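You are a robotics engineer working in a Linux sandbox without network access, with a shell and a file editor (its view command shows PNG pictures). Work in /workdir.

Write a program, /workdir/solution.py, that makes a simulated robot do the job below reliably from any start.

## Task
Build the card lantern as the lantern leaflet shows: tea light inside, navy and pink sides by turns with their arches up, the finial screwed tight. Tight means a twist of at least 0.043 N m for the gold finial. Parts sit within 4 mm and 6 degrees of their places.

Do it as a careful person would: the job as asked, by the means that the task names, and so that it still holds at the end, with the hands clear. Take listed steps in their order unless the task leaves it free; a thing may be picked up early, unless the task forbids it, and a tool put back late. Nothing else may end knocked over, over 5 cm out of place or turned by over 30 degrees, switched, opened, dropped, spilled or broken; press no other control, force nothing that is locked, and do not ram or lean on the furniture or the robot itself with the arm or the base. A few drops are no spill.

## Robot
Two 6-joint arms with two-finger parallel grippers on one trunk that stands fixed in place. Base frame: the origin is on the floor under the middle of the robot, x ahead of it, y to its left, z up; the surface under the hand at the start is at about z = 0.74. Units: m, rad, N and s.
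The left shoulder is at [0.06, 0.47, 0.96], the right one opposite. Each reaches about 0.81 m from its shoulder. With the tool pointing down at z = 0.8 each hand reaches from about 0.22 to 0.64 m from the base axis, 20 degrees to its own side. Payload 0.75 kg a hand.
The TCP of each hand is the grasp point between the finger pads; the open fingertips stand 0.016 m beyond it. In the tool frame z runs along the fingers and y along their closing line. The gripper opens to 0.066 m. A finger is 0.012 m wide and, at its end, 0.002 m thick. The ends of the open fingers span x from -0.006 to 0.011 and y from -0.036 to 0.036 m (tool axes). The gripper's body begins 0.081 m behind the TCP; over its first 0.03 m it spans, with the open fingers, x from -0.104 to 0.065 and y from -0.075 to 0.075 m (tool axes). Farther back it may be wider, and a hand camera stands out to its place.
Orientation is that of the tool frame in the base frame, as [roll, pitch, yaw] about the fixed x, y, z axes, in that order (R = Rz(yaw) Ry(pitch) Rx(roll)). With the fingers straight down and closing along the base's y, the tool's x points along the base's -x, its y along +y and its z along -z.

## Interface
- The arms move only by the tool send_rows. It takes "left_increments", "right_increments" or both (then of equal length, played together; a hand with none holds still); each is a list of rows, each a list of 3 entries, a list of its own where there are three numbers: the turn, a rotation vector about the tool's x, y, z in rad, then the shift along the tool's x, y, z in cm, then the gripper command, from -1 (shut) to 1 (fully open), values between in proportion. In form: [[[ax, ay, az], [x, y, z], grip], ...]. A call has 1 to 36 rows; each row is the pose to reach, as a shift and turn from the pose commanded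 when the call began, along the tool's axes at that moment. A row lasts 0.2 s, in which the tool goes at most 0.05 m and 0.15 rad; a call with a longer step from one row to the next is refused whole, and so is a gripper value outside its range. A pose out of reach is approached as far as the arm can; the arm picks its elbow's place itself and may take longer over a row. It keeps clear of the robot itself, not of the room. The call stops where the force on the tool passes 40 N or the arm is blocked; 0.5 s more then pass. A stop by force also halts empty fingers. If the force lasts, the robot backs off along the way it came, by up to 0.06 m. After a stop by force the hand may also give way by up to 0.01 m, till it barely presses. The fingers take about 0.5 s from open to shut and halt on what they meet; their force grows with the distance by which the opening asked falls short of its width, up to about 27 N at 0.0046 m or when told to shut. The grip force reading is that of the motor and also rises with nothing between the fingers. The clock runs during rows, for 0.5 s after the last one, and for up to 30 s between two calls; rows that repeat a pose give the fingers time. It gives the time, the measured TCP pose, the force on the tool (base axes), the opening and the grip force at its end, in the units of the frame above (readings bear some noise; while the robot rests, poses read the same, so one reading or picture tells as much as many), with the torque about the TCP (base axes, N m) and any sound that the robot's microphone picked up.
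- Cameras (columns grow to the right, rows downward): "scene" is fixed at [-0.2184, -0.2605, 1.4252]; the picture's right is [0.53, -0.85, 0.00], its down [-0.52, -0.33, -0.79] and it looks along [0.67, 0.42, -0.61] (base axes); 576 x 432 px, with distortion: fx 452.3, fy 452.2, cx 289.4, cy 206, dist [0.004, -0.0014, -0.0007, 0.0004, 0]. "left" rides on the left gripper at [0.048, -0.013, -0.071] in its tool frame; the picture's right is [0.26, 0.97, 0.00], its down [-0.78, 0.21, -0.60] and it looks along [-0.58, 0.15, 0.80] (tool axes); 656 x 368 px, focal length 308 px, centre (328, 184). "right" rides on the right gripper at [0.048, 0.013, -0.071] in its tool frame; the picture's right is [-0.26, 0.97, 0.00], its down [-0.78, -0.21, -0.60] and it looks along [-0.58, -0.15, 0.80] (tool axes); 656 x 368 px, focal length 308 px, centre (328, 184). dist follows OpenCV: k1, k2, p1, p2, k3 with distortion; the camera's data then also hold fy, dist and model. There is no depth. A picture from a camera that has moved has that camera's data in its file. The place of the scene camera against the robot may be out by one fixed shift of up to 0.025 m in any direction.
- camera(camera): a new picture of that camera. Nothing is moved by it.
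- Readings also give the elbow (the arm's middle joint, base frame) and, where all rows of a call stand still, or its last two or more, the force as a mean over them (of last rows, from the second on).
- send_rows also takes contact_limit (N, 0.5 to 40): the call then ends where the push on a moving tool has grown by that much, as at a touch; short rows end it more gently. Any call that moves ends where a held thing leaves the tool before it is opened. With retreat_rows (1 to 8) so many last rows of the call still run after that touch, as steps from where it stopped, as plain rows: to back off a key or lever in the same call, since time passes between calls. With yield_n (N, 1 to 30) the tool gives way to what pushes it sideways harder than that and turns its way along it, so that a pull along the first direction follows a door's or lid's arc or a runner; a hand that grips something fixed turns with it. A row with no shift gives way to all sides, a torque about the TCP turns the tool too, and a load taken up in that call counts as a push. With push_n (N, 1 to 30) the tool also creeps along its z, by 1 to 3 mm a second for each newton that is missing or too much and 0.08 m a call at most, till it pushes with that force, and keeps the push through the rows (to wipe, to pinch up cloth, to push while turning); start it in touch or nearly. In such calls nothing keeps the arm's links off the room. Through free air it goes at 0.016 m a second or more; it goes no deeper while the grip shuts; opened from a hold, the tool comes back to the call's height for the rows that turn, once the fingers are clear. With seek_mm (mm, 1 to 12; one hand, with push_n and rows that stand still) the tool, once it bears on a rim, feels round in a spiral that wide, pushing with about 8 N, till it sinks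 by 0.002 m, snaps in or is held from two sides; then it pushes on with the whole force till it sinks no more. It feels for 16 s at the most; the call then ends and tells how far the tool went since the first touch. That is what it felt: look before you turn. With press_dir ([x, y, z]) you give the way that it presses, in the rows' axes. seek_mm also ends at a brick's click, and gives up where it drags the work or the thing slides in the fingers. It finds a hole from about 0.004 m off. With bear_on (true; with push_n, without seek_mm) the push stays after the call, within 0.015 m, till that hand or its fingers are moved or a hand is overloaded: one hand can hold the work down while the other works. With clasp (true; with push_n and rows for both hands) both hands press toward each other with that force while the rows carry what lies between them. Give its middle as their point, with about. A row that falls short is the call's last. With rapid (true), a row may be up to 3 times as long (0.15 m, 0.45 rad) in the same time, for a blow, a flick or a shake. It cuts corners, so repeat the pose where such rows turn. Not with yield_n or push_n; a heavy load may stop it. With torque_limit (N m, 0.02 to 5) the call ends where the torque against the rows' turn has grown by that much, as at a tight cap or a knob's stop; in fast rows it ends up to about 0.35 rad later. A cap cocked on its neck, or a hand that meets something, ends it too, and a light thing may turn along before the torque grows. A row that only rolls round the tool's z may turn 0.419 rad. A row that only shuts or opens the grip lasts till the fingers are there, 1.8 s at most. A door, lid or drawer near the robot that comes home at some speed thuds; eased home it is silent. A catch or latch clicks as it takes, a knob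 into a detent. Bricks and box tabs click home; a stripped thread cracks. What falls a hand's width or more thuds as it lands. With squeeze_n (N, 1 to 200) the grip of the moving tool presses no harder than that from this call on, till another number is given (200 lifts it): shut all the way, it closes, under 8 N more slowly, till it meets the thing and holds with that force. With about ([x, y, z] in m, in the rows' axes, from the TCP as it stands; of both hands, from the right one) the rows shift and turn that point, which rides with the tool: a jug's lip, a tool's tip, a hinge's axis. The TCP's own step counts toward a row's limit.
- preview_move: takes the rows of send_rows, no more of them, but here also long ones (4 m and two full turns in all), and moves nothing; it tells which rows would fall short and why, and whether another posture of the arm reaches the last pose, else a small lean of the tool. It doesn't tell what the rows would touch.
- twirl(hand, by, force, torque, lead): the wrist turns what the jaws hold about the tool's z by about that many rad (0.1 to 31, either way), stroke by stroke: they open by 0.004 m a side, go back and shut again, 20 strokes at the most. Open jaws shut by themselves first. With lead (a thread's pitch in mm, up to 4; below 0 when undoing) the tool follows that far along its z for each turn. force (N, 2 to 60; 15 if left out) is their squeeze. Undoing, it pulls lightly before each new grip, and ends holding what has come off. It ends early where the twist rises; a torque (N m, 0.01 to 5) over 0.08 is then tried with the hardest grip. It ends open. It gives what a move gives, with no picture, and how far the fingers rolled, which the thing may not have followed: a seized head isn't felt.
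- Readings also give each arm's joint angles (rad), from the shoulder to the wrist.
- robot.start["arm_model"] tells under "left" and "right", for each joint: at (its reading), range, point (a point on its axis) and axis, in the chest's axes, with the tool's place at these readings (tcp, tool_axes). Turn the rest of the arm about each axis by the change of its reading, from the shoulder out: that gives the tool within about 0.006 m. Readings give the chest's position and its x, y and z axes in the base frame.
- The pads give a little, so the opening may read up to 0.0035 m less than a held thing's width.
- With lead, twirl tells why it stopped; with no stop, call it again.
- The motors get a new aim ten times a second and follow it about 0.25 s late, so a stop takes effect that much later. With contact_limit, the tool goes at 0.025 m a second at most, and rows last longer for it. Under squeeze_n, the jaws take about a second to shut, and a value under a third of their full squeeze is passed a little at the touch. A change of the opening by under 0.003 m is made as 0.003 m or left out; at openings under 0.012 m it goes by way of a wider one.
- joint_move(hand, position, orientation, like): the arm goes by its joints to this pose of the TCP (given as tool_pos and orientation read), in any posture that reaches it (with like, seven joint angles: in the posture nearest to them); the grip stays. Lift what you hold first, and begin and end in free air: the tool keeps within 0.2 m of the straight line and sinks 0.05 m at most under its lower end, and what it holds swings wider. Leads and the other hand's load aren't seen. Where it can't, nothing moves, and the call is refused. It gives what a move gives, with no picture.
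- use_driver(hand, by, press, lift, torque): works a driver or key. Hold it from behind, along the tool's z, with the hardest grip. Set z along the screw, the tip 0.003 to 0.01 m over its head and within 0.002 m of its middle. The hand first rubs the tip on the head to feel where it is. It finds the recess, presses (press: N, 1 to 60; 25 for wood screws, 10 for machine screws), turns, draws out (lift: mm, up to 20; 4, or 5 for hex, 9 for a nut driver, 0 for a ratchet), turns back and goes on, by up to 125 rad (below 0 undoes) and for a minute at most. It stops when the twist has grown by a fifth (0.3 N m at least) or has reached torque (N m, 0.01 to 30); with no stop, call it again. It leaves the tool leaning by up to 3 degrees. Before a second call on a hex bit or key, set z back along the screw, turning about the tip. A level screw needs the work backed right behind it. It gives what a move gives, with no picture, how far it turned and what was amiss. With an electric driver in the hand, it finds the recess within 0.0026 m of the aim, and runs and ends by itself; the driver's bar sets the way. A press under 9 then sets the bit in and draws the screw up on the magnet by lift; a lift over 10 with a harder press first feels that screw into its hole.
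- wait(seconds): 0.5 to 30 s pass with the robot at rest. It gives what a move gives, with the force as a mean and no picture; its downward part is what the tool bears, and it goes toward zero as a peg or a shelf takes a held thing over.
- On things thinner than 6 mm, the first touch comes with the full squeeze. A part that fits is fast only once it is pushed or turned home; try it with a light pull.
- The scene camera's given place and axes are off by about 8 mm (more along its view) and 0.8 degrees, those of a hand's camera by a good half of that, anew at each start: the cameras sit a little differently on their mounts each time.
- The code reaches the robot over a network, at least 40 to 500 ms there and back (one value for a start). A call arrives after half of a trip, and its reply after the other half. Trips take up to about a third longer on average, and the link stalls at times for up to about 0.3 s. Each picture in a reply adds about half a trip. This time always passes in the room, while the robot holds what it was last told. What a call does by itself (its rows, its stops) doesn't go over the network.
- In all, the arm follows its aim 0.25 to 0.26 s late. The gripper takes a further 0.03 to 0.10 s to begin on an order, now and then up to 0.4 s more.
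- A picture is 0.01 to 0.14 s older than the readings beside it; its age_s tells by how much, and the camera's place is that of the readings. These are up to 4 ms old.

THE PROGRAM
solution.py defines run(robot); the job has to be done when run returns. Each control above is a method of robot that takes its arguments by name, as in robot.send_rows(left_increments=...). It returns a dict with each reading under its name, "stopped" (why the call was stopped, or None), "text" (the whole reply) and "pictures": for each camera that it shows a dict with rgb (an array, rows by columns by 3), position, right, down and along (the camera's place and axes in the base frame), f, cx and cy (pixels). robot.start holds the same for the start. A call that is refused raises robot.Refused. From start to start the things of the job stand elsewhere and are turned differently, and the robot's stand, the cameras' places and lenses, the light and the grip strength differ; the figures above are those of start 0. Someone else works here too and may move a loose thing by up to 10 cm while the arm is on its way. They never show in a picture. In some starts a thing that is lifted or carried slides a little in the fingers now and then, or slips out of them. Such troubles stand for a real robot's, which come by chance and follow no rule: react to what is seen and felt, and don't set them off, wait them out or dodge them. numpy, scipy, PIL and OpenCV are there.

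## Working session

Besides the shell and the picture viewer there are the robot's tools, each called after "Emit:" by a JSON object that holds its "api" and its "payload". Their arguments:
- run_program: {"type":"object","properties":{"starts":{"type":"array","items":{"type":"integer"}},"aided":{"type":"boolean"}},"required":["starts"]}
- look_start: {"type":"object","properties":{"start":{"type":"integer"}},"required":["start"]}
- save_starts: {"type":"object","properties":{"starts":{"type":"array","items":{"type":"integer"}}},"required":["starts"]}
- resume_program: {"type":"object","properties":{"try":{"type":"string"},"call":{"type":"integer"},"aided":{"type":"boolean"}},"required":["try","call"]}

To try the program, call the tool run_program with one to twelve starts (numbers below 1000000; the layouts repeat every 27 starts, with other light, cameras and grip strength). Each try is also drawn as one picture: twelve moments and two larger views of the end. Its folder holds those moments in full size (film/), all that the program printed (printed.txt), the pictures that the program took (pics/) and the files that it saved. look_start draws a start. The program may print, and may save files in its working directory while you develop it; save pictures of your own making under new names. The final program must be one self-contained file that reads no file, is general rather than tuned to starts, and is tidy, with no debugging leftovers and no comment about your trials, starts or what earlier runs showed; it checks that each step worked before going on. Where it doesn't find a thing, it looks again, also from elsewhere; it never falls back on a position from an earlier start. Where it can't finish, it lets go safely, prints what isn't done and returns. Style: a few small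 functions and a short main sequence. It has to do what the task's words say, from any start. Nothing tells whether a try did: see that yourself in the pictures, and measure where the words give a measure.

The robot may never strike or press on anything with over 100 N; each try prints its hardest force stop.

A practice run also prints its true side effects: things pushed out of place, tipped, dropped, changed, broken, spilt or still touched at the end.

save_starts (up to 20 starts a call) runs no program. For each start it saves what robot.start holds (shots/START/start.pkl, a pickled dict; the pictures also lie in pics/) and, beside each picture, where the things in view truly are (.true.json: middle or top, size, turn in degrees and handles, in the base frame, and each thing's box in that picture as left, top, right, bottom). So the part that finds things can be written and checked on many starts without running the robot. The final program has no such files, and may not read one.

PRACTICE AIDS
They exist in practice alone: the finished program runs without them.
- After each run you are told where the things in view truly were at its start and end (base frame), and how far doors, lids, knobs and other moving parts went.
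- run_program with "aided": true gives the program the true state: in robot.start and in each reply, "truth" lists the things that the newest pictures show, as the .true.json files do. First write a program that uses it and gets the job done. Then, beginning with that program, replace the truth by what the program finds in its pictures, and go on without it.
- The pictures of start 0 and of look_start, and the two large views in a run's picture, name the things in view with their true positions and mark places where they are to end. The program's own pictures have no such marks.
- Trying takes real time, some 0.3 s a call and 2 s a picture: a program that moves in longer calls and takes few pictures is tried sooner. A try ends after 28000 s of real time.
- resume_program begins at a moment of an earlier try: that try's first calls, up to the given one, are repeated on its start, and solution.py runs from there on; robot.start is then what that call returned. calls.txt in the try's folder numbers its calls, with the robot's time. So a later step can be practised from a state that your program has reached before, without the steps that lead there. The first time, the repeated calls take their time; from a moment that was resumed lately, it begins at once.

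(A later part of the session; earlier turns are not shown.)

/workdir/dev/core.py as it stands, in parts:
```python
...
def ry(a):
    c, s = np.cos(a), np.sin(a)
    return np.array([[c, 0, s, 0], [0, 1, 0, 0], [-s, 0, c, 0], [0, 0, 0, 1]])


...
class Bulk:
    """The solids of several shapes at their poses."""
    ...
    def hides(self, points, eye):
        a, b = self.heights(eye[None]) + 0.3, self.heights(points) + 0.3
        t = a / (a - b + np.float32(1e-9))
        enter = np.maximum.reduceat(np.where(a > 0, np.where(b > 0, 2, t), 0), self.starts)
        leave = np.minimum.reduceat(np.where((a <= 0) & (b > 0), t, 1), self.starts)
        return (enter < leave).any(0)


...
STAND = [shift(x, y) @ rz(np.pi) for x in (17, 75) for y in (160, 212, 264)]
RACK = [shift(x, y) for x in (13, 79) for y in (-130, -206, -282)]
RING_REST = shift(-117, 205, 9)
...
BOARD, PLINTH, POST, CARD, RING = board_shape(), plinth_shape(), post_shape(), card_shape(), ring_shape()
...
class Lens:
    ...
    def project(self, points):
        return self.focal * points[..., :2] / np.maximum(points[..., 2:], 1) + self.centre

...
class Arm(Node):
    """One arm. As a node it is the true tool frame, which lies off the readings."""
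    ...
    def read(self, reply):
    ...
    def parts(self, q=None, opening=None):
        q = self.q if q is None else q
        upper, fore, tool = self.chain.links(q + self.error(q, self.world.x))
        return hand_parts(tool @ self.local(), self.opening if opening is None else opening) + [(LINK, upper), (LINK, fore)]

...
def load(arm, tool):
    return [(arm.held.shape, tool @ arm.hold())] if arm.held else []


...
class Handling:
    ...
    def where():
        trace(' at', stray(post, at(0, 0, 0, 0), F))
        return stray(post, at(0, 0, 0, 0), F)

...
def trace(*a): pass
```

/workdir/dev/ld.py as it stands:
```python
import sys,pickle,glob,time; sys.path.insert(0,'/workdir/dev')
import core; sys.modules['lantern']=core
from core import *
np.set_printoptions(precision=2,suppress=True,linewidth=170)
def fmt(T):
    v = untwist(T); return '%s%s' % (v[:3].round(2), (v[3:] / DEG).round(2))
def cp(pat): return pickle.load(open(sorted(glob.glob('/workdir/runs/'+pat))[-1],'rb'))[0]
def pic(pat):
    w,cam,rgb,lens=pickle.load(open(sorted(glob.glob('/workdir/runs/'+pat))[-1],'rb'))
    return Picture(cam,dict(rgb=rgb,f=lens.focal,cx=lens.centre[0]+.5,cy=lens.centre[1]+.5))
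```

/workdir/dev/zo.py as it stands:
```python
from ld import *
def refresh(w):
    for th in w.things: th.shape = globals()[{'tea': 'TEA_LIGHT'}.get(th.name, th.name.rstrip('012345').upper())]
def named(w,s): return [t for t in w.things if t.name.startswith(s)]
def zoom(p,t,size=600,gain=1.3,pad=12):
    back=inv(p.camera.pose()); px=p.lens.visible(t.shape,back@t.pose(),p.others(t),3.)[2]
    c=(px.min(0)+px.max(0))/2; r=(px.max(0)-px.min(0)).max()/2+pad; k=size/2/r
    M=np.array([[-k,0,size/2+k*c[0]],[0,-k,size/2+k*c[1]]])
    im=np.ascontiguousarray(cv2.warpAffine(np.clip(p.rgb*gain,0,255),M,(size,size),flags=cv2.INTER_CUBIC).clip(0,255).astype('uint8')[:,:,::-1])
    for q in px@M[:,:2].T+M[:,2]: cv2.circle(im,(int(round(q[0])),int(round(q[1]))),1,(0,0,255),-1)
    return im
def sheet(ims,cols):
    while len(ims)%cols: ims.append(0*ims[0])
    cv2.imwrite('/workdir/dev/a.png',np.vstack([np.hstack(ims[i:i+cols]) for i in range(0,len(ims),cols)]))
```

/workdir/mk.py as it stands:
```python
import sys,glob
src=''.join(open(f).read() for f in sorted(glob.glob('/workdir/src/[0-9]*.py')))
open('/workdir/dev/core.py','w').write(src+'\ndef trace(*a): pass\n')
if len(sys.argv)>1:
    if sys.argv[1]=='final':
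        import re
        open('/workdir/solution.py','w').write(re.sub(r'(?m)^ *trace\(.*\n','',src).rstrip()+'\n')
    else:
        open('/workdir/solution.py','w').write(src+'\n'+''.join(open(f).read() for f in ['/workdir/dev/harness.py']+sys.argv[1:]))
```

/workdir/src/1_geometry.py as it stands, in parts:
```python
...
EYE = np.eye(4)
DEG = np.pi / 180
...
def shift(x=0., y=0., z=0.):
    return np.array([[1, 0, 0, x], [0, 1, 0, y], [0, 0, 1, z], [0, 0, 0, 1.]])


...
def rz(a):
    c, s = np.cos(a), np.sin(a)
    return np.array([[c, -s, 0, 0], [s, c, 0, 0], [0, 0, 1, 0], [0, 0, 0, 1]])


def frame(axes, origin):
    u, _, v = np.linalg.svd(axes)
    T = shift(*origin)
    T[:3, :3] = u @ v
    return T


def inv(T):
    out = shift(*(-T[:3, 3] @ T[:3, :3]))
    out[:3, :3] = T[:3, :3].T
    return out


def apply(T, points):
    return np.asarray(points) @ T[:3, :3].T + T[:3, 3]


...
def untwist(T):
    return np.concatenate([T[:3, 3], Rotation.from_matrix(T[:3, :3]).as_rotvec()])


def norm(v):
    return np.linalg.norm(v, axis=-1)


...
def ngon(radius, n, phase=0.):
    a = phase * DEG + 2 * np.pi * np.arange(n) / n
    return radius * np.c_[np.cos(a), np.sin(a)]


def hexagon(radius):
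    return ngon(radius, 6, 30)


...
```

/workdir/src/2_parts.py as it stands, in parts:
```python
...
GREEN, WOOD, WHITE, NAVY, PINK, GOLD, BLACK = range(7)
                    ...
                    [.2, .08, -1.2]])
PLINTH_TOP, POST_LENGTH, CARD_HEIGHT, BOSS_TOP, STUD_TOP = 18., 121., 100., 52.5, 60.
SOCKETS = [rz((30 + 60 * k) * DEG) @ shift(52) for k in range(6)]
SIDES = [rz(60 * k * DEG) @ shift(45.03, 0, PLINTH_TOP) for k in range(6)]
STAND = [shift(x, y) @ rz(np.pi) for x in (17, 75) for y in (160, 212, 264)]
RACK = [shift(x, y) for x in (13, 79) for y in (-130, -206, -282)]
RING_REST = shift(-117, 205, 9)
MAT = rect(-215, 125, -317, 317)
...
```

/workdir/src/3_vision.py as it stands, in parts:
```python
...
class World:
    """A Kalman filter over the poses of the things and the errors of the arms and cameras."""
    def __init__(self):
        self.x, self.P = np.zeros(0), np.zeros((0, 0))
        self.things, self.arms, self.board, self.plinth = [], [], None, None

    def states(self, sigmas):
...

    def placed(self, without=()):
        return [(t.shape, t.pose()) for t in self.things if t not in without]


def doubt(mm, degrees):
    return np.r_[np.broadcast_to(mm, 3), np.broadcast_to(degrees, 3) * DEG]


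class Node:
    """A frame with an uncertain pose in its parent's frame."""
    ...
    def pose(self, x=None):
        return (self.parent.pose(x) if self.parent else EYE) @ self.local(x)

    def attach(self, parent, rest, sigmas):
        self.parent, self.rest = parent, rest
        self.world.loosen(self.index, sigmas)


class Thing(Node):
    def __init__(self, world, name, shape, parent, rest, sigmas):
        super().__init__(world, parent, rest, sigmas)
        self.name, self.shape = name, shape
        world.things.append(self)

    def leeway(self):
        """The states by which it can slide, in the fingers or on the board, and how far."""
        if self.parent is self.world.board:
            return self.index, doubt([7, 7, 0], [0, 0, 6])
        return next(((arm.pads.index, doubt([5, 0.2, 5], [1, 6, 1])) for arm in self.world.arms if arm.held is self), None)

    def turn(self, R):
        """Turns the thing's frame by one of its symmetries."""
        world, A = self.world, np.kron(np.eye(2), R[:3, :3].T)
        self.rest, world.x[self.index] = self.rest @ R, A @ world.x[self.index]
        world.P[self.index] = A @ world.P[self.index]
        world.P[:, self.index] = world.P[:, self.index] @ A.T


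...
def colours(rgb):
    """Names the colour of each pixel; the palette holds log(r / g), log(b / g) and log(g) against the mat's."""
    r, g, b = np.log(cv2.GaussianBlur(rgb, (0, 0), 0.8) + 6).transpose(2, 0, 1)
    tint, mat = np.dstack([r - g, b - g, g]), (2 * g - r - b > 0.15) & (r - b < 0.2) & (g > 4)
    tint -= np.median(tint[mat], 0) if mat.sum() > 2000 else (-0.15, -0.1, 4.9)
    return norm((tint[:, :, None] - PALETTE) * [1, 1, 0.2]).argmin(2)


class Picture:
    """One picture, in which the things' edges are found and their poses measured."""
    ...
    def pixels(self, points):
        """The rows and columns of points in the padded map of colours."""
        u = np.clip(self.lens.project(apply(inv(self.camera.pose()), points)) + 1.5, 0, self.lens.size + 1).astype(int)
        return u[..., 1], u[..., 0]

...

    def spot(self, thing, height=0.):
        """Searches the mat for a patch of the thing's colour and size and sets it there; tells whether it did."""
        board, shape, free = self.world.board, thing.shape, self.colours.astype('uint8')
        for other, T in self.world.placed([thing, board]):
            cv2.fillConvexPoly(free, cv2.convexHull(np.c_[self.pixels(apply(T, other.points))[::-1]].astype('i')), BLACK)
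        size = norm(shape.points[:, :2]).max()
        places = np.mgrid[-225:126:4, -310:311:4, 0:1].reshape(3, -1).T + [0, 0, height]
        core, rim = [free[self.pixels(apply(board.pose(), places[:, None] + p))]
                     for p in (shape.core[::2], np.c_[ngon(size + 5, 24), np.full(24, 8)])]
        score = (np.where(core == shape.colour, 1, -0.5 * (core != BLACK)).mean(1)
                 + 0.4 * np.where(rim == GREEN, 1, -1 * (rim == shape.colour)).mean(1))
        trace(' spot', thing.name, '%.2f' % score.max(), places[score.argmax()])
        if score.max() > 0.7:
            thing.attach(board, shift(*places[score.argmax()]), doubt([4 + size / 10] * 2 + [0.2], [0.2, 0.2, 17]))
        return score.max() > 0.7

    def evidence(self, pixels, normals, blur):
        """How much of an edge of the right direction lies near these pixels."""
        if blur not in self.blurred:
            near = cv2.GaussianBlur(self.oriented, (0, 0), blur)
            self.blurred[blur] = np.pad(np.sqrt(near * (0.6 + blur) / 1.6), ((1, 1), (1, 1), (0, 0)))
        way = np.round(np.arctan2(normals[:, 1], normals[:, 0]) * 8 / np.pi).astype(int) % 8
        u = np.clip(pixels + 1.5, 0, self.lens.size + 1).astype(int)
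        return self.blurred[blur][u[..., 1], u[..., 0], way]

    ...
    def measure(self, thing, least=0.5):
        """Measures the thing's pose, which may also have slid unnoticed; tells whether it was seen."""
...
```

View /workdir/dev/a.png

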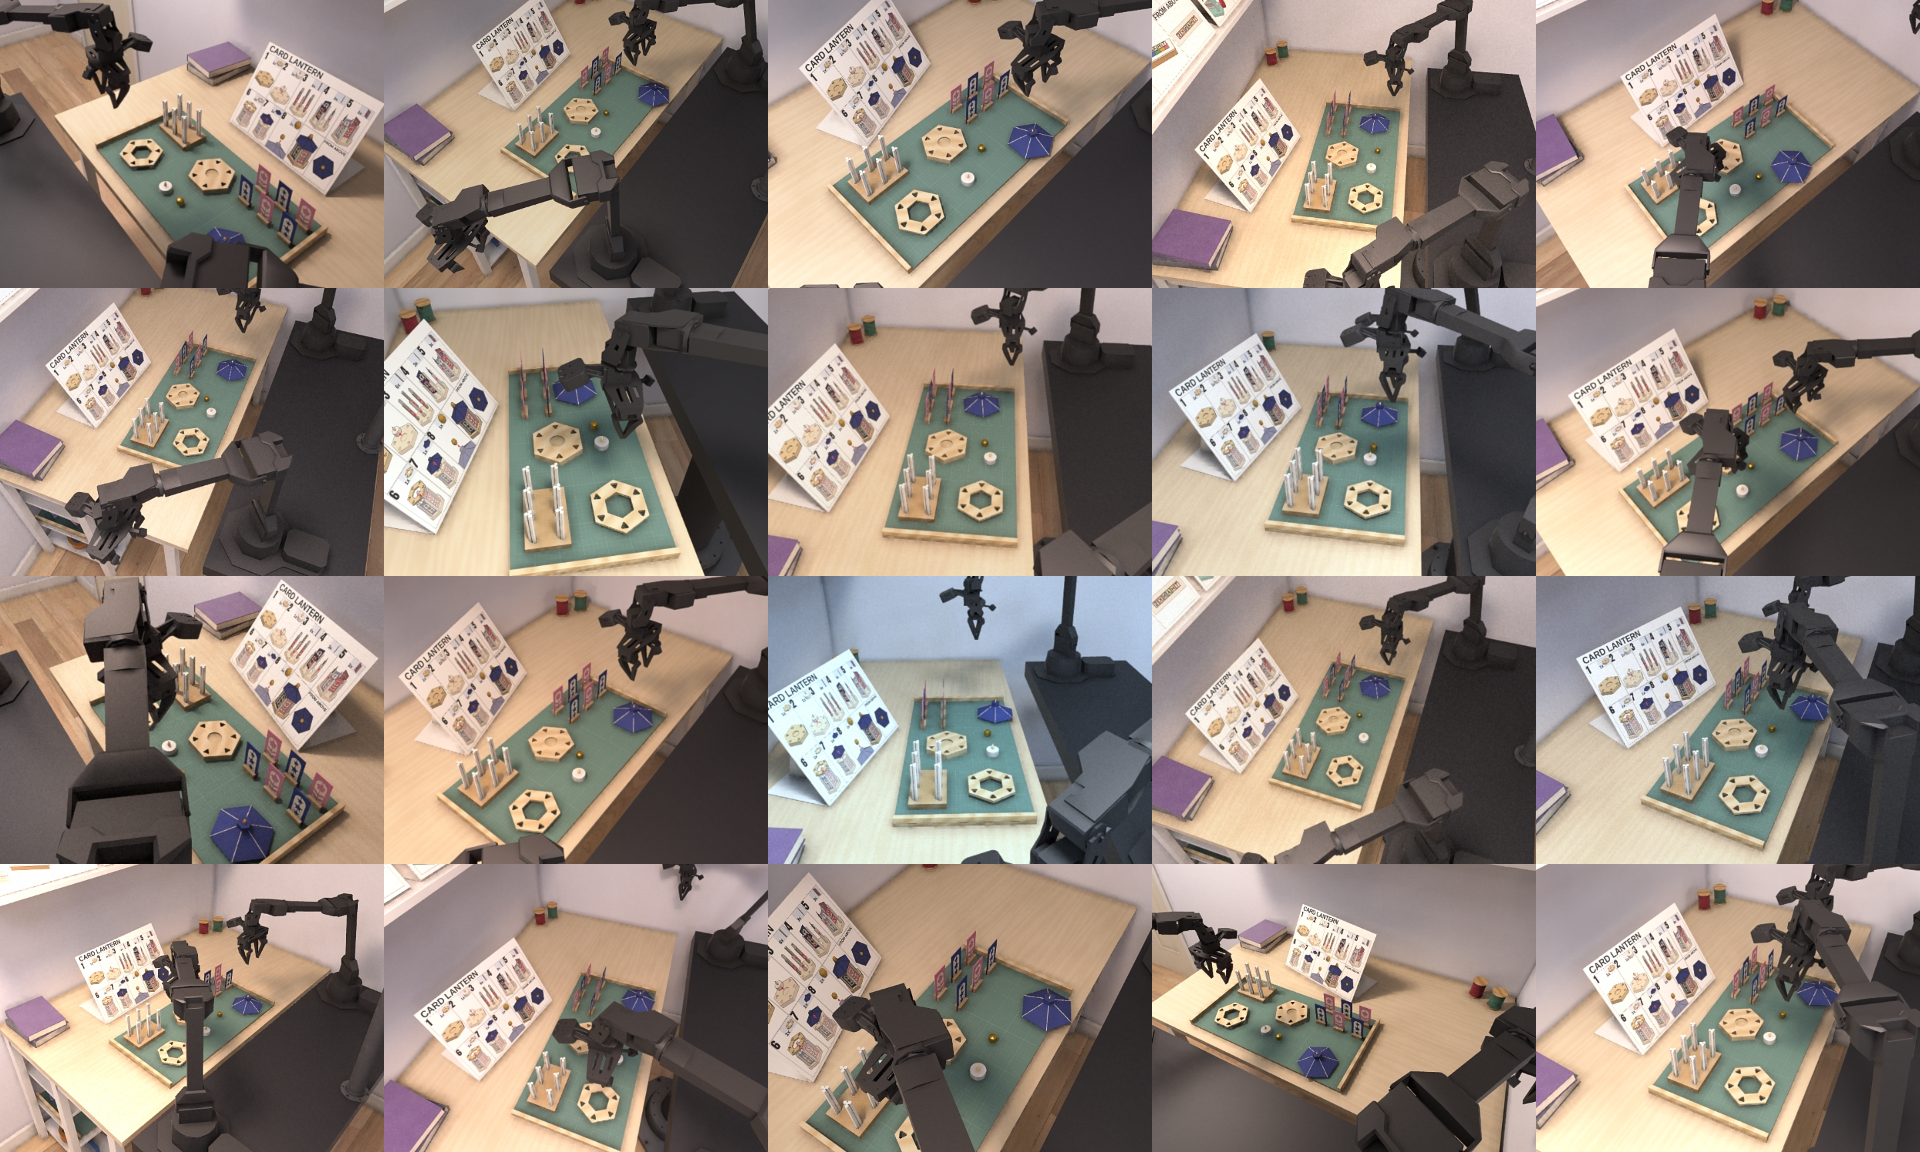

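```bash
cd /workdir && cp -r src dev/src_before_integration && python - <<'E'
import re
p='src/3_vision.py'; s=open(p).read()
old=s[s.index("    def spot(self, thing, height=0.):"):s.index("    def evidence(")]
new='''    def locate(self):
        """The pose of the board at which its green mat and wooden plinth fit the colours best."""
        places = np.mgrid[0:1000:4, -800:800:4, MAT_HEIGHT:MAT_HEIGHT + 1][..., 0].transpose(1, 2, 0)
        seen, found = self.colours[self.pixels(places)], []
        for yaw in np.arange(-30, 31, 2) * DEG:
            pattern = np.full((201, 201), -1, 'f')
            for outline, value in ((MAT, 1), (hexagon(70), -1)):
                cv2.fillConvexPoly(pattern, (outline @ rz(-yaw)[:2, :2] / 4 + 100.5)[:, ::-1].astype('i'), value)
            score = cv2.filter2D((seen == GREEN).astype('f') - (seen == WOOD), -1, pattern, borderType=cv2.BORDER_CONSTANT)
            found.append((score.max(), shift(*places.reshape(-1, 3)[score.argmax()]) @ rz(yaw)))
        return max(found, key=lambda f: f[0])[1]

    def spot(self, thing):
        """Searches the mat for a patch of the thing's colour and size and measures it there; tells whether it did."""
        board, shape, free = self.world.board, thing.shape, self.colours.astype('uint8')
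        for other, T in self.world.placed([thing, board]):
            cv2.fillConvexPoly(free, cv2.convexHull(np.c_[self.pixels(apply(T, other.points))[::-1]].astype('i')), BLACK)
        size = norm(shape.points[:, :2]).max()
        places = np.mgrid[-225:126:4, -310:311:4, 0:1].reshape(3, -1).T
        core, rim = [free[self.pixels(apply(board.pose(), places[:, None] + p))]
                     for p in (shape.core[::2], np.c_[ngon(size + 5, 24), np.full(24, 8)])]
        score = (np.where(core == shape.colour, 1, -0.5 * (core != BLACK)).mean(1)
                 + 0.4 * np.where(rim == GREEN, 1, -1 * (rim == shape.colour)).mean(1))
        trace(' spot', thing.name, '%.2f' % score.max(), places[score.argmax()])
        if score.max() > 0.7:
            thing.attach(board, shift(*places[score.argmax()]), doubt([4 + size / 10] * 2 + [0.2], [0.2, 0.2, 17]))
            if self.measure(thing):
                return True
        thing.attach(None, EYE, doubt(0, 0))
        return False

'''
s=s.replace(old,new)
s=s.replace('''        return [(t.shape, t.pose()) for t in self.things if t not in without]''','''        return [(t.shape, t.pose()) for t in self.things if t not in without and (t.parent or t is self.board)]''')
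s=s.replace('''class Thing(Node):
    def __init__(self, world, name, shape, parent, rest, sigmas):''','''class Thing(Node):
    """A part of the kit. It has no parent while its place is not known."""

    def __init__(self, world, name, shape, parent=None, rest=EYE, sigmas=np.zeros(6)):''')
s=s.replace('''        self.things, self.arms, self.board, self.plinth = [], [], None, None
''','''        self.things, self.arms, self.board, self.plinth, self.plan = [], [], None, None, None
''')
s=s.replace('''    def placed(self, without=()):''','''    def named(self, name, parent=None):
        return [t for t in self.things if t.name == name and parent in (None, t.parent)]

    def placed(self, without=()):''')
open(p,'w').write(s)

p='src/2_parts.py'; s=open(p).read()
s=s.replace("PLINTH_TOP, POST_LENGTH, CARD_HEIGHT, BOSS_TOP, STUD_TOP = 18., 121., 100., 52.5, 60.",
"MAT_HEIGHT, PLINTH_TOP, POST_LENGTH, CARD_HEIGHT, BOSS_TOP, STUD_TOP = 750., 18., 121., 100., 52.5, 60.")
s=s.replace("SOCKETS = [rz((30 + 60 * k) * DEG) @ shift(52) for k in range(6)]","SOCKETS = [rz((30 + 60 * k) * DEG) @ shift(52) for k in range(6)]\nRECESS, CROWN = shift(z=13), shift(z=PLINTH_TOP + CARD_HEIGHT)")
s=s.replace("RACK = [shift(x, y) for x in (13, 79) for y in (-130, -206, -282)]","RACK = [shift(x, y) for x in (13, 79) for y in (-130, -206, -282)]")
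open(p,'w').write(s)
E
grep -n "frame\b" src/1_geometry.py | head -3; cat > dev/t10.py <<'E'
from ld import *
import json
for s in range(27):
    d=pickle.load(open(f'/workdir/shots/{s}/start.pkl','rb'))
    t={}
    for c in('scene','left','right'):
        for x in json.load(open(f'/workdir/shots/{s}/pics/000_{c}.true.json'))['things']: t[x['name']]=x
    y0=1000*t['crown ring']['centre'][1]-205
    out=[]
    for c in('scene','left','right'):
        w=World(); data=d['pictures'][c]
        cam=Node(w,None,frame(np.transpose([data[k] for k in('right','down','along')]),1000*np.array(data['position'])),doubt(0,0))
        t0=time.time(); p=Picture(cam,data); T=p.locate()
        out.append('%s %-26s g%5d'%(c,untwist(inv(shift(502,y0,750))@T)[[0,1,5]]/[1,1,DEG],(p.colours==GREEN).sum()))
    print(s,*out,'%.2f'%(time.time()-t0))
E
python mk.py && cd dev && python t10.py
```

```text
44:def frame(axes, origin):
0 scene [10. -6.  0.]              g20053 left [182. 386.  14.]           g   15 right [  2. -10.  -6.]           g59722 0.22
1 scene [ -6. -20.   0.]           g22752 left [10. -8.  2.]              g48745 right [-234. -360.  -30.]        g  732 0.22
2 scene [ 14. -10.   0.]           g12755 left [ 70. 370.  30.]           g  880 right [30. -6.  0.]              g54741 0.23
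3 scene [ 18. -14.   0.]           g29863 left [-358.  746.  -14.]        g 1290 right [ 38. -70. -30.]           g54584 0.22
4 scene [-14.   4.   0.]           g14391 left [-234.  436.   16.]        g   86 right [  2. -16. -12.]           g56335 0.22
5 scene [-6.  6.  0.]              g18775 left [ 2. 10. 30.]              g40488 right [  18. -378.  -30.]        g  656 0.22
6 scene [ 14. -12.   0.]           g13268 left [-242.  436.   14.]        g  213 right [  94. -360.   20.]        g45651 0.23
7 scene [  2. -38.   0.]           g35105 left [-10.   2.  30.]           g51440 right [ 238. -390.  -30.]        g  631 0.23
8 scene [ 6. -4.  0.]              g22743 left [-226.  436.   18.]        g  514 right [ 6.  0. -2.]              g53597 0.23
9 scene [-18. -20.   0.]           g20056 left [14. 24. 30.]              g37525 right [ 46. -36.  -6.]           g63186 0.23
10 scene [ 6. 18.  0.]              g18567 left [-86. 190.  30.]           g51555 right [ 70. -94. -30.]           g36062 0.22
11 scene [-2. 14.  0.]              g23699 left [-250.  386.   16.]        g  222 right [-14. -14.  -2.]           g50736 0.21
12 scene [-2. 22.  0.]              g26039 left [154. 538. -30.]           g77983 right [ 46. -78. -30.]           g53274 0.22
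13 scene [-2. -6.  0.]              g17321 left [190. 614. -30.]           g71670 right [ 90. -78. -30.]           g32377 0.22
14 scene [ 26. -10.   0.]           g15733 left [-246.  386.   16.]        g  465 right [ 10. -30.   0.]           g52795 0.23
15 scene [-2.  6.  0.]              g22612 left [22. 26.  4.]              g64114 right [  82. -102.  -26.]        g58927 0.26
16 scene [14. -6.  0.]              g24334 left [-6. 26. -4.]              g46612 right [ 46. -22.  -6.]           g53778 0.21
17 scene [-10.  10.   0.]           g14802 left [ 2. 10. 30.]              g34943 right [ 190. -406.  -30.]        g  499 0.21
18 scene [-2.  2.  0.]              g31248 left [-2. 14. 28.]              g34467 right [-234. -410.  -20.]        g  592 0.21
19 scene [-10.  10.   0.]           g14698 left [-6. 30. 30.]              g51186 right [ 218. -370.  -30.]        g  613 0.21
20 scene [-22.  10.   0.]           g22942 left [-26.  10.   6.]           g46677 right [ 22. -10.  -6.]           g50377 0.22
21 scene [-14.  14.   0.]           g32861 left [-154.  286.   26.]        g23119 right [  18. -382.  -30.]        g  630 0.22
22 scene [  6. -26.   0.]           g20828 left [146. 514. -30.]           g26626 right [ 50. -46.  -6.]           g43522 0.23
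23 scene [-6. 30.  0.]              g25055 left [214. 530. -14.]           g  354 right [ 42. -54.  -6.]           g57376 0.21
24 scene [-6. 26.  0.]              g15185 left [-250.  386.   20.]        g   32 right [ -6. -22. -10.]           g55404 0.23
25 scene [-18. -14.   0.]           g24334 left [-2. -2. 30.]              g26628 right [ 30. -14.  -4.]           g50265 0.24
26 scene [-18.  14.   0.]           g 8785 left [-250.  386.   20.]        g  368 right [  54. -366.  -30.]        g  378 0.23
```

```bash
cd /workdir && cat > dev/t11.py <<'E'
from ld import *
import json,core
log=[]
core.trace=lambda k,*a: log.append('%s %.2f'%(a[1].name,a[2])) if k=='fit' else None
for s in range(27):
    d=pickle.load(open(f'/workdir/shots/{s}/start.pkl','rb'))
    class Rb: start=d
    for c in (0,1):
        w=World(); arms=[Arm(w,Rb,x) for x in('left','right')]; data=d['pictures']['scene']
        cam=Node(w,None,frame(np.transpose([data[k] for k in('right','down','along')]),1000*np.array(data['position'])),doubt(0,0))
        board=w.board=Thing(w,'board',BOARD,None,Picture(cam,data).locate(),doubt([20,20,3],[.1,.1,1.5]))
        w.plinth=Thing(w,'plinth',PLINTH,board,EYE,doubt([.3,.3,.05],[.02,.02,.2]))
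        for k,T in enumerate(STAND): Thing(w,f'post',POST,board,T,doubt([.3,.3,.1],[1,1,2]))
        for k,T in enumerate(RACK): Thing(w,f'card',CARD,board,T@ry(-1.3*DEG),doubt([.5,1,.1],[.2,1.5,1]))
        Thing(w,'ring',RING,board,RING_REST,doubt([1,1,.2],[.2,.2,1]))
        a=arms[c]; p=Picture(a.camera,d['pictures'][a.side])
        px=p.lens.project(apply(inv(a.camera.pose())@board.pose(),[0,0,18]))
        if not (30<px[0]<626 and 20<px[1]<300): continue
        log.clear(); t0=time.time(); p.measure(w.plinth); p.measure(board); p.measure(w.plinth)
        print(s,a.side,px.round(),log,fmt(board.pose()),w.x[a.offset]/DEG,'%.1f'%(time.time()-t0))
E
cd dev && python t11.py
```

```text
0 right [490. 126.] ['plinth 0.88', 'board 0.00', 'plinth 0.88'] [503.14   7.77 749.99][ 0.    0.   -0.85] [ 0.48  0.07 -0.06 -1.09 -0.05 -1.23] 0.1
1 left [185. 156.] ['plinth 0.81', 'board 0.89', 'plinth 0.90'] [491.67 -40.75 748.97][-0.01 -0.01 -0.19] [-0.81 -0.36 -0.06 -0.08  2.2   0.28] 0.1
2 right [437. 150.] ['plinth 0.79', 'board 0.41', 'plinth 0.82'] [501.85  12.94 749.49][-0.   -0.01 -0.41] [-1.52 -0.6   0.13  3.83  1.3  -0.18] 0.2
3 right [481. 167.] ['plinth 0.36', 'plinth 0.40', 'board 0.39', 'plinth 0.42', 'plinth 0.46'] [520.  -4. 750.][0. 0. 0.] [0. 0. 0. 0. 0. 0.] 0.3
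4 right [446. 141.] ['plinth 0.82', 'board 0.93', 'plinth 0.83'] [498.98 -43.54 749.92][ 0.01  0.01 -0.25] [ 1.81  0.15  0.26 -2.87  0.4  -0.79] 0.2
5 left [127. 110.] ['plinth 0.74', 'plinth 0.74', 'board 0.96', 'plinth 0.74', 'plinth 0.74'] [499.89  15.38 749.97][-0.    0.   -0.12] [-0.04 -0.04  0.16  1.43  0.22 -0.13] 0.3
6 right [448. 149.] ['plinth 0.64', 'plinth 0.64', 'board 0.61', 'plinth 0.64', 'plinth 0.65'] [505.85 -46.04 750.34][-0.    0.    0.13] [-1.46  0.23 -0.14 -0.02 -0.9   0.63] 0.2
7 left [104. 116.] ['plinth 0.58', 'plinth 0.58', 'board 0.93', 'plinth 0.57', 'plinth 0.57'] [496.98   3.08 750.13][-0.01  0.   -0.47] [-0.81  0.66 -0.71  1.4  -0.65 -0.45] 0.3
8 right [440. 155.] ['plinth 0.69', 'plinth 0.69', 'board 0.34', 'plinth 0.70', 'plinth 0.70'] [500.75 -41.63 750.05][-0.   -0.    0.11] [-0.93  0.36  0.18 -0.15  0.07  0.39] 0.3
9 left [141.  91.] ['plinth 0.61', 'plinth 0.59', 'board 0.87', 'plinth 0.58', 'plinth 0.59'] [495.23  50.24 750.32][-0.    0.01  0.16] [-2.37  0.42 -0.06  1.28 -0.05 -0.12] 0.3
9 right [456. 132.] ['plinth 0.80', 'board 0.74', 'plinth 0.76'] [492.77  61.13 750.08][-0.01 -0.01 -0.62] [ 0.33 -0.43  0.38  4.01  0.28 -0.8 ] 0.2
10 left [181. 148.] ['plinth 0.32', 'plinth 0.35', 'board 0.87', 'plinth 0.24', 'plinth 0.32'] [502.62  12.01 749.84][ 0.   -0.01  0.08] [ 1.53  0.18  0.72 -1.42  1.08 -0.49] 0.2
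10 right [572. 114.] ['plinth 0.50', 'plinth 0.49', 'board 0.00', 'plinth 0.50', 'plinth 0.50'] [508.  28. 750.][0. 0. 0.] [0. 0. 0. 0. 0. 0.] 0.4
11 right [435. 161.] ['plinth 0.92', 'board 0.83', 'plinth 0.93'] [502.63   8.75 749.84][ 0.01  0.01 -0.11] [ 1.59 -0.09 -0.46 -2.63 -0.27 -0.86] 0.2
12 right [506. 139.] ['plinth 0.43', 'plinth 0.50', 'board 0.80', 'plinth 0.44', 'plinth 0.45'] [501.29  23.91 750.09][-0.   -0.   -0.14] [ 0.97  0.13 -0.23  0.84 -0.42 -0.55] 0.2
13 right [556.  57.] ['plinth 0.97', 'board 0.00', 'plinth 0.97'] [507.21 -93.91 750.24][-0.    0.    0.64] [-0.83 -0.33 -0.09 -0.82 -0.65  0.89] 0.2
14 right [452. 153.] ['plinth 0.93', 'board 0.98', 'plinth 0.93'] [518.55  11.89 750.64][-0.01  0.   -0.52] [-0.59 -0.19 -0.78  1.85 -2.14 -0.36] 0.1
15 left [201. 139.] ['plinth 0.97', 'board 0.93', 'plinth 0.97'] [504.09   4.34 750.85][0.01 0.   0.68] [-0.75  0.7   0.32 -0.8  -1.64  0.97] 0.2
15 right [554. 109.] ['plinth 0.96', 'board 0.00', 'plinth 0.96'] [493.95  20.13 749.6 ][-0.01 -0.02 -0.41] [-0.11 -0.22  0.13  6.39  1.21 -0.54] 0.1
16 left [124. 119.] ['plinth 0.73', 'plinth 0.73', 'board 0.94', 'plinth 0.73', 'plinth 0.73'] [507.28   4.96 750.61][ 0.01 -0.   -0.55] [ 1.63  0.17 -0.76 -4.46 -2.19 -1.23] 0.3
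16 right [473. 146.] ['plinth 0.94', 'board 0.72', 'plinth 0.94'] [504.83   7.   749.59][-0.   -0.01 -0.37] [-0.51 -0.05  0.14  2.53  1.09 -0.32] 0.1
17 left [102.  75.] ['plinth 0.97', 'board 0.94', 'plinth 0.97'] [506.98 111.66 750.44][ 0.01  0.01 -0.46] [ 0.53 -0.47  0.27 -0.71 -0.83 -0.35] 0.2
18 left [84. 81.] ['plinth 0.71', 'plinth 0.71', 'board 0.95', 'plinth 0.71', 'plinth 0.71'] [502.08   6.8  750.24][0.01 0.   0.3 ] [-0.34 -0.21 -0.21 -0.93 -0.68  0.46] 0.4
19 left [140. 123.] ['plinth 0.68', 'plinth 0.67', 'board 0.91', 'plinth 0.65', 'plinth 0.65'] [501.85 112.06 750.75][0.01 0.01 0.43] [-0.74 -0.26  0.02 -0.2  -1.67  0.66] 0.3
20 left [212. 126.] ['plinth 0.75', 'plinth 0.75', 'board 0.89', 'plinth 0.71', 'plinth 0.71'] [500.7   11.95 750.89][0.   0.02 0.07] [-1.34  0.08  0.04  3.62 -1.93  0.25] 0.3
20 right [460. 119.] ['plinth 0.59', 'plinth 0.56', 'board 0.27', 'plinth 0.58', 'plinth 0.53'] [479.76  41.85 750.36][-0.01 -0.01 -0.47] [-0.74 -0.23  0.09  5.05 -0.67 -0.35] 0.3
22 right [461. 124.] ['plinth 0.32', 'plinth 0.30', 'board 0.34', 'plinth 0.32', 'plinth 0.31'] [ 508. -116.  750.][0. 0. 0.] [0. 0. 0. 0. 0. 0.] 0.3
23 right [527. 144.] ['plinth 0.54', 'plinth 0.57', 'board 0.00', 'plinth 0.54', 'plinth 0.53'] [472.58  39.34 750.43][-0.   -0.   -1.26] [-0.37  1.09 -0.81 -1.71 -1.74 -1.3 ] 0.3
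24 right [551. 106.] ['plinth 0.82', 'board 0.47', 'plinth 0.81'] [500.9   16.62 750.59][ 0.    0.01 -0.44] [ 2.69  0.48 -0.82 -3.13 -2.14 -1.26] 0.2
25 left [130.  45.] ['plinth 0.77', 'board 0.88', 'plinth 0.77'] [499.78 106.16 751.2 ][ 0.    0.01 -0.79] [-0.46  0.67  0.34  1.38 -2.37 -0.82] 0.2
25 right [458. 153.] ['plinth 0.95', 'board 0.92', 'plinth 0.95'] [495.04 109.57 749.81][-0.   -0.   -0.23] [ 0.44 -0.55  0.4   1.94  0.99 -0.2 ] 0.1
```

```bash
cd /workdir && cat > dev/t12.py <<'E'
from zo import *
import json,core
ims=[]
for s,c in((3,1),(10,0),(22,1),(7,0),(9,0),(12,1),(23,1),(20,1),(14,1)):
        d=pickle.load(open(f'/workdir/shots/{s}/start.pkl','rb'))
        class Rb: start=d
        w=World(); arms=[Arm(w,Rb,x) for x in('left','right')]; data=d['pictures']['scene']
        cam=Node(w,None,frame(np.transpose([data[k] for k in('right','down','along')]),1000*np.array(data['position'])),doubt(0,0))
        board=w.board=Thing(w,'board',BOARD,None,Picture(cam,data).locate(),doubt([20,20,3],[.1,.1,1.5]))
        w.plinth=Thing(w,'plinth',PLINTH,board,EYE,doubt([.3,.3,.05],[.02,.02,.2]))
        a=arms[c]; p=Picture(a.camera,d['pictures'][a.side])
        p.measure(w.plinth,.2); ims.append(zoom(p,w.plinth,500,1.))
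        print(s,{k:v for k,v in d['pictures'][a.side].items() if k not in('rgb','position','right','down','along')},[(x['yaw'],x['centre']) for x in json.load(open(f'/workdir/shots/{s}/pics/000_scene.true.json'))['things'] if 'plinth' in x['name']])
sheet(ims,3)
E
cd dev && python t12.py
```

```text
3 {'f': 308.0, 'cx': 328.0, 'cy': 184.0, 'age_s': 0.085} []
10 {'f': 308.0, 'cx': 328.0, 'cy': 184.0, 'age_s': 0.113} []
22 {'f': 308.0, 'cx': 328.0, 'cy': 184.0, 'age_s': 0.085} []
7 {'f': 308.0, 'cx': 328.0, 'cy': 184.0, 'age_s': 0.032} []
9 {'f': 308.0, 'cx': 328.0, 'cy': 184.0, 'age_s': 0.022} []
12 {'f': 308.0, 'cx': 328.0, 'cy': 184.0, 'age_s': 0.039} []
23 {'f': 308.0, 'cx': 328.0, 'cy': 184.0, 'age_s': 0.041} []
20 {'f': 308.0, 'cx': 328.0, 'cy': 184.0, 'age_s': 0.106} []
14 {'f': 308.0, 'cx': 328.0, 'cy': 184.0, 'age_s': 0.024} []
```

View /workdir/dev/a.png

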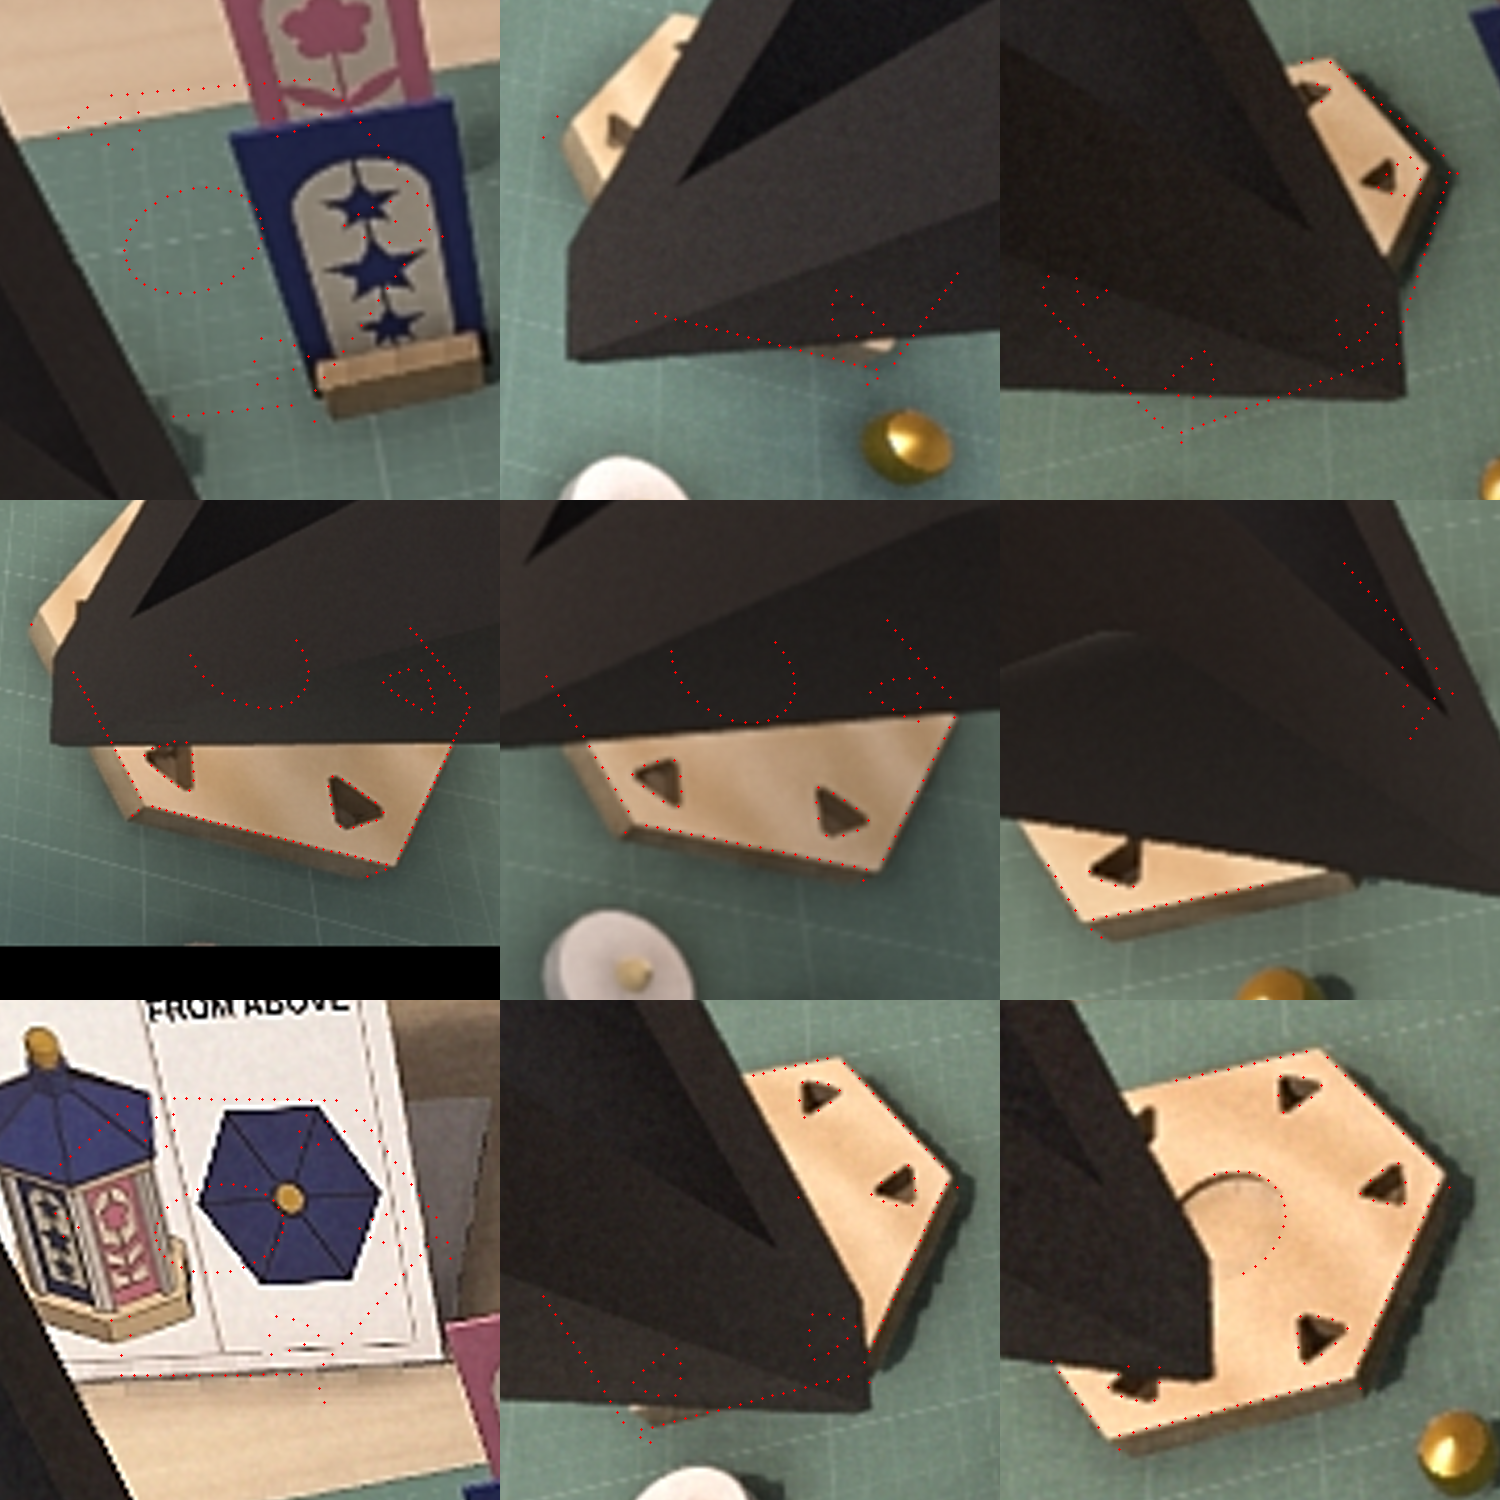

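```bash
cd /workdir && cat > dev/t13.py <<'E'
from zo import *
import json,core
ims=[]
def mask(p,a):
    v,u=np.mgrid[0:368,0:656]; rays=np.c_[(u.ravel()-327.5)/308,(v.ravel()-183.5)/308,np.ones(u.size)]*300
    back=inv(a.camera.pose()); B=Bulk([(s,back@T) for s,T in a.parts()])
    m=np.concatenate([B.hides(r,np.zeros(3)) for r in np.array_split(rays,20)]).reshape(368,656).astype('uint8')
    im=np.ascontiguousarray((255*(p.rgb/255)**.6).astype('uint8')[:,:,::-1]); cv2.drawContours(im,cv2.findContours(m,cv2.RETR_LIST,cv2.CHAIN_APPROX_NONE)[0],-1,(0,0,255),1)
    return cv2.resize(im,None,fx=1.4,fy=1.4)
for s,c in((7,0),(14,1)):
        d=pickle.load(open(f'/workdir/shots/{s}/start.pkl','rb'))
        class Rb: start=d
        w=World(); arms=[Arm(w,Rb,x) for x in('left','right')]
        a=arms[c]; p=Picture(a.camera,d['pictures'][a.side]); ims.append(mask(p,a))
for pat in('034*/v0396.pkl','034*/v0405.pkl','036*/v0453.pkl','032*/v0280.pkl'):
    p=pic(pat); ims.append(mask(p,p.camera.parent)); print(p.camera.parent.opening)
sheet(ims,2)
E
cd dev && ls ../runs/032*/v028*; python t13.py
```

```text
../runs/032_start0/v0280.jpg
../runs/032_start0/v0280.pkl
../runs/032_start0/v0287.jpg
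../runs/032_start0/v0287.pkl
41.6
24.8
35.6
13.5
```

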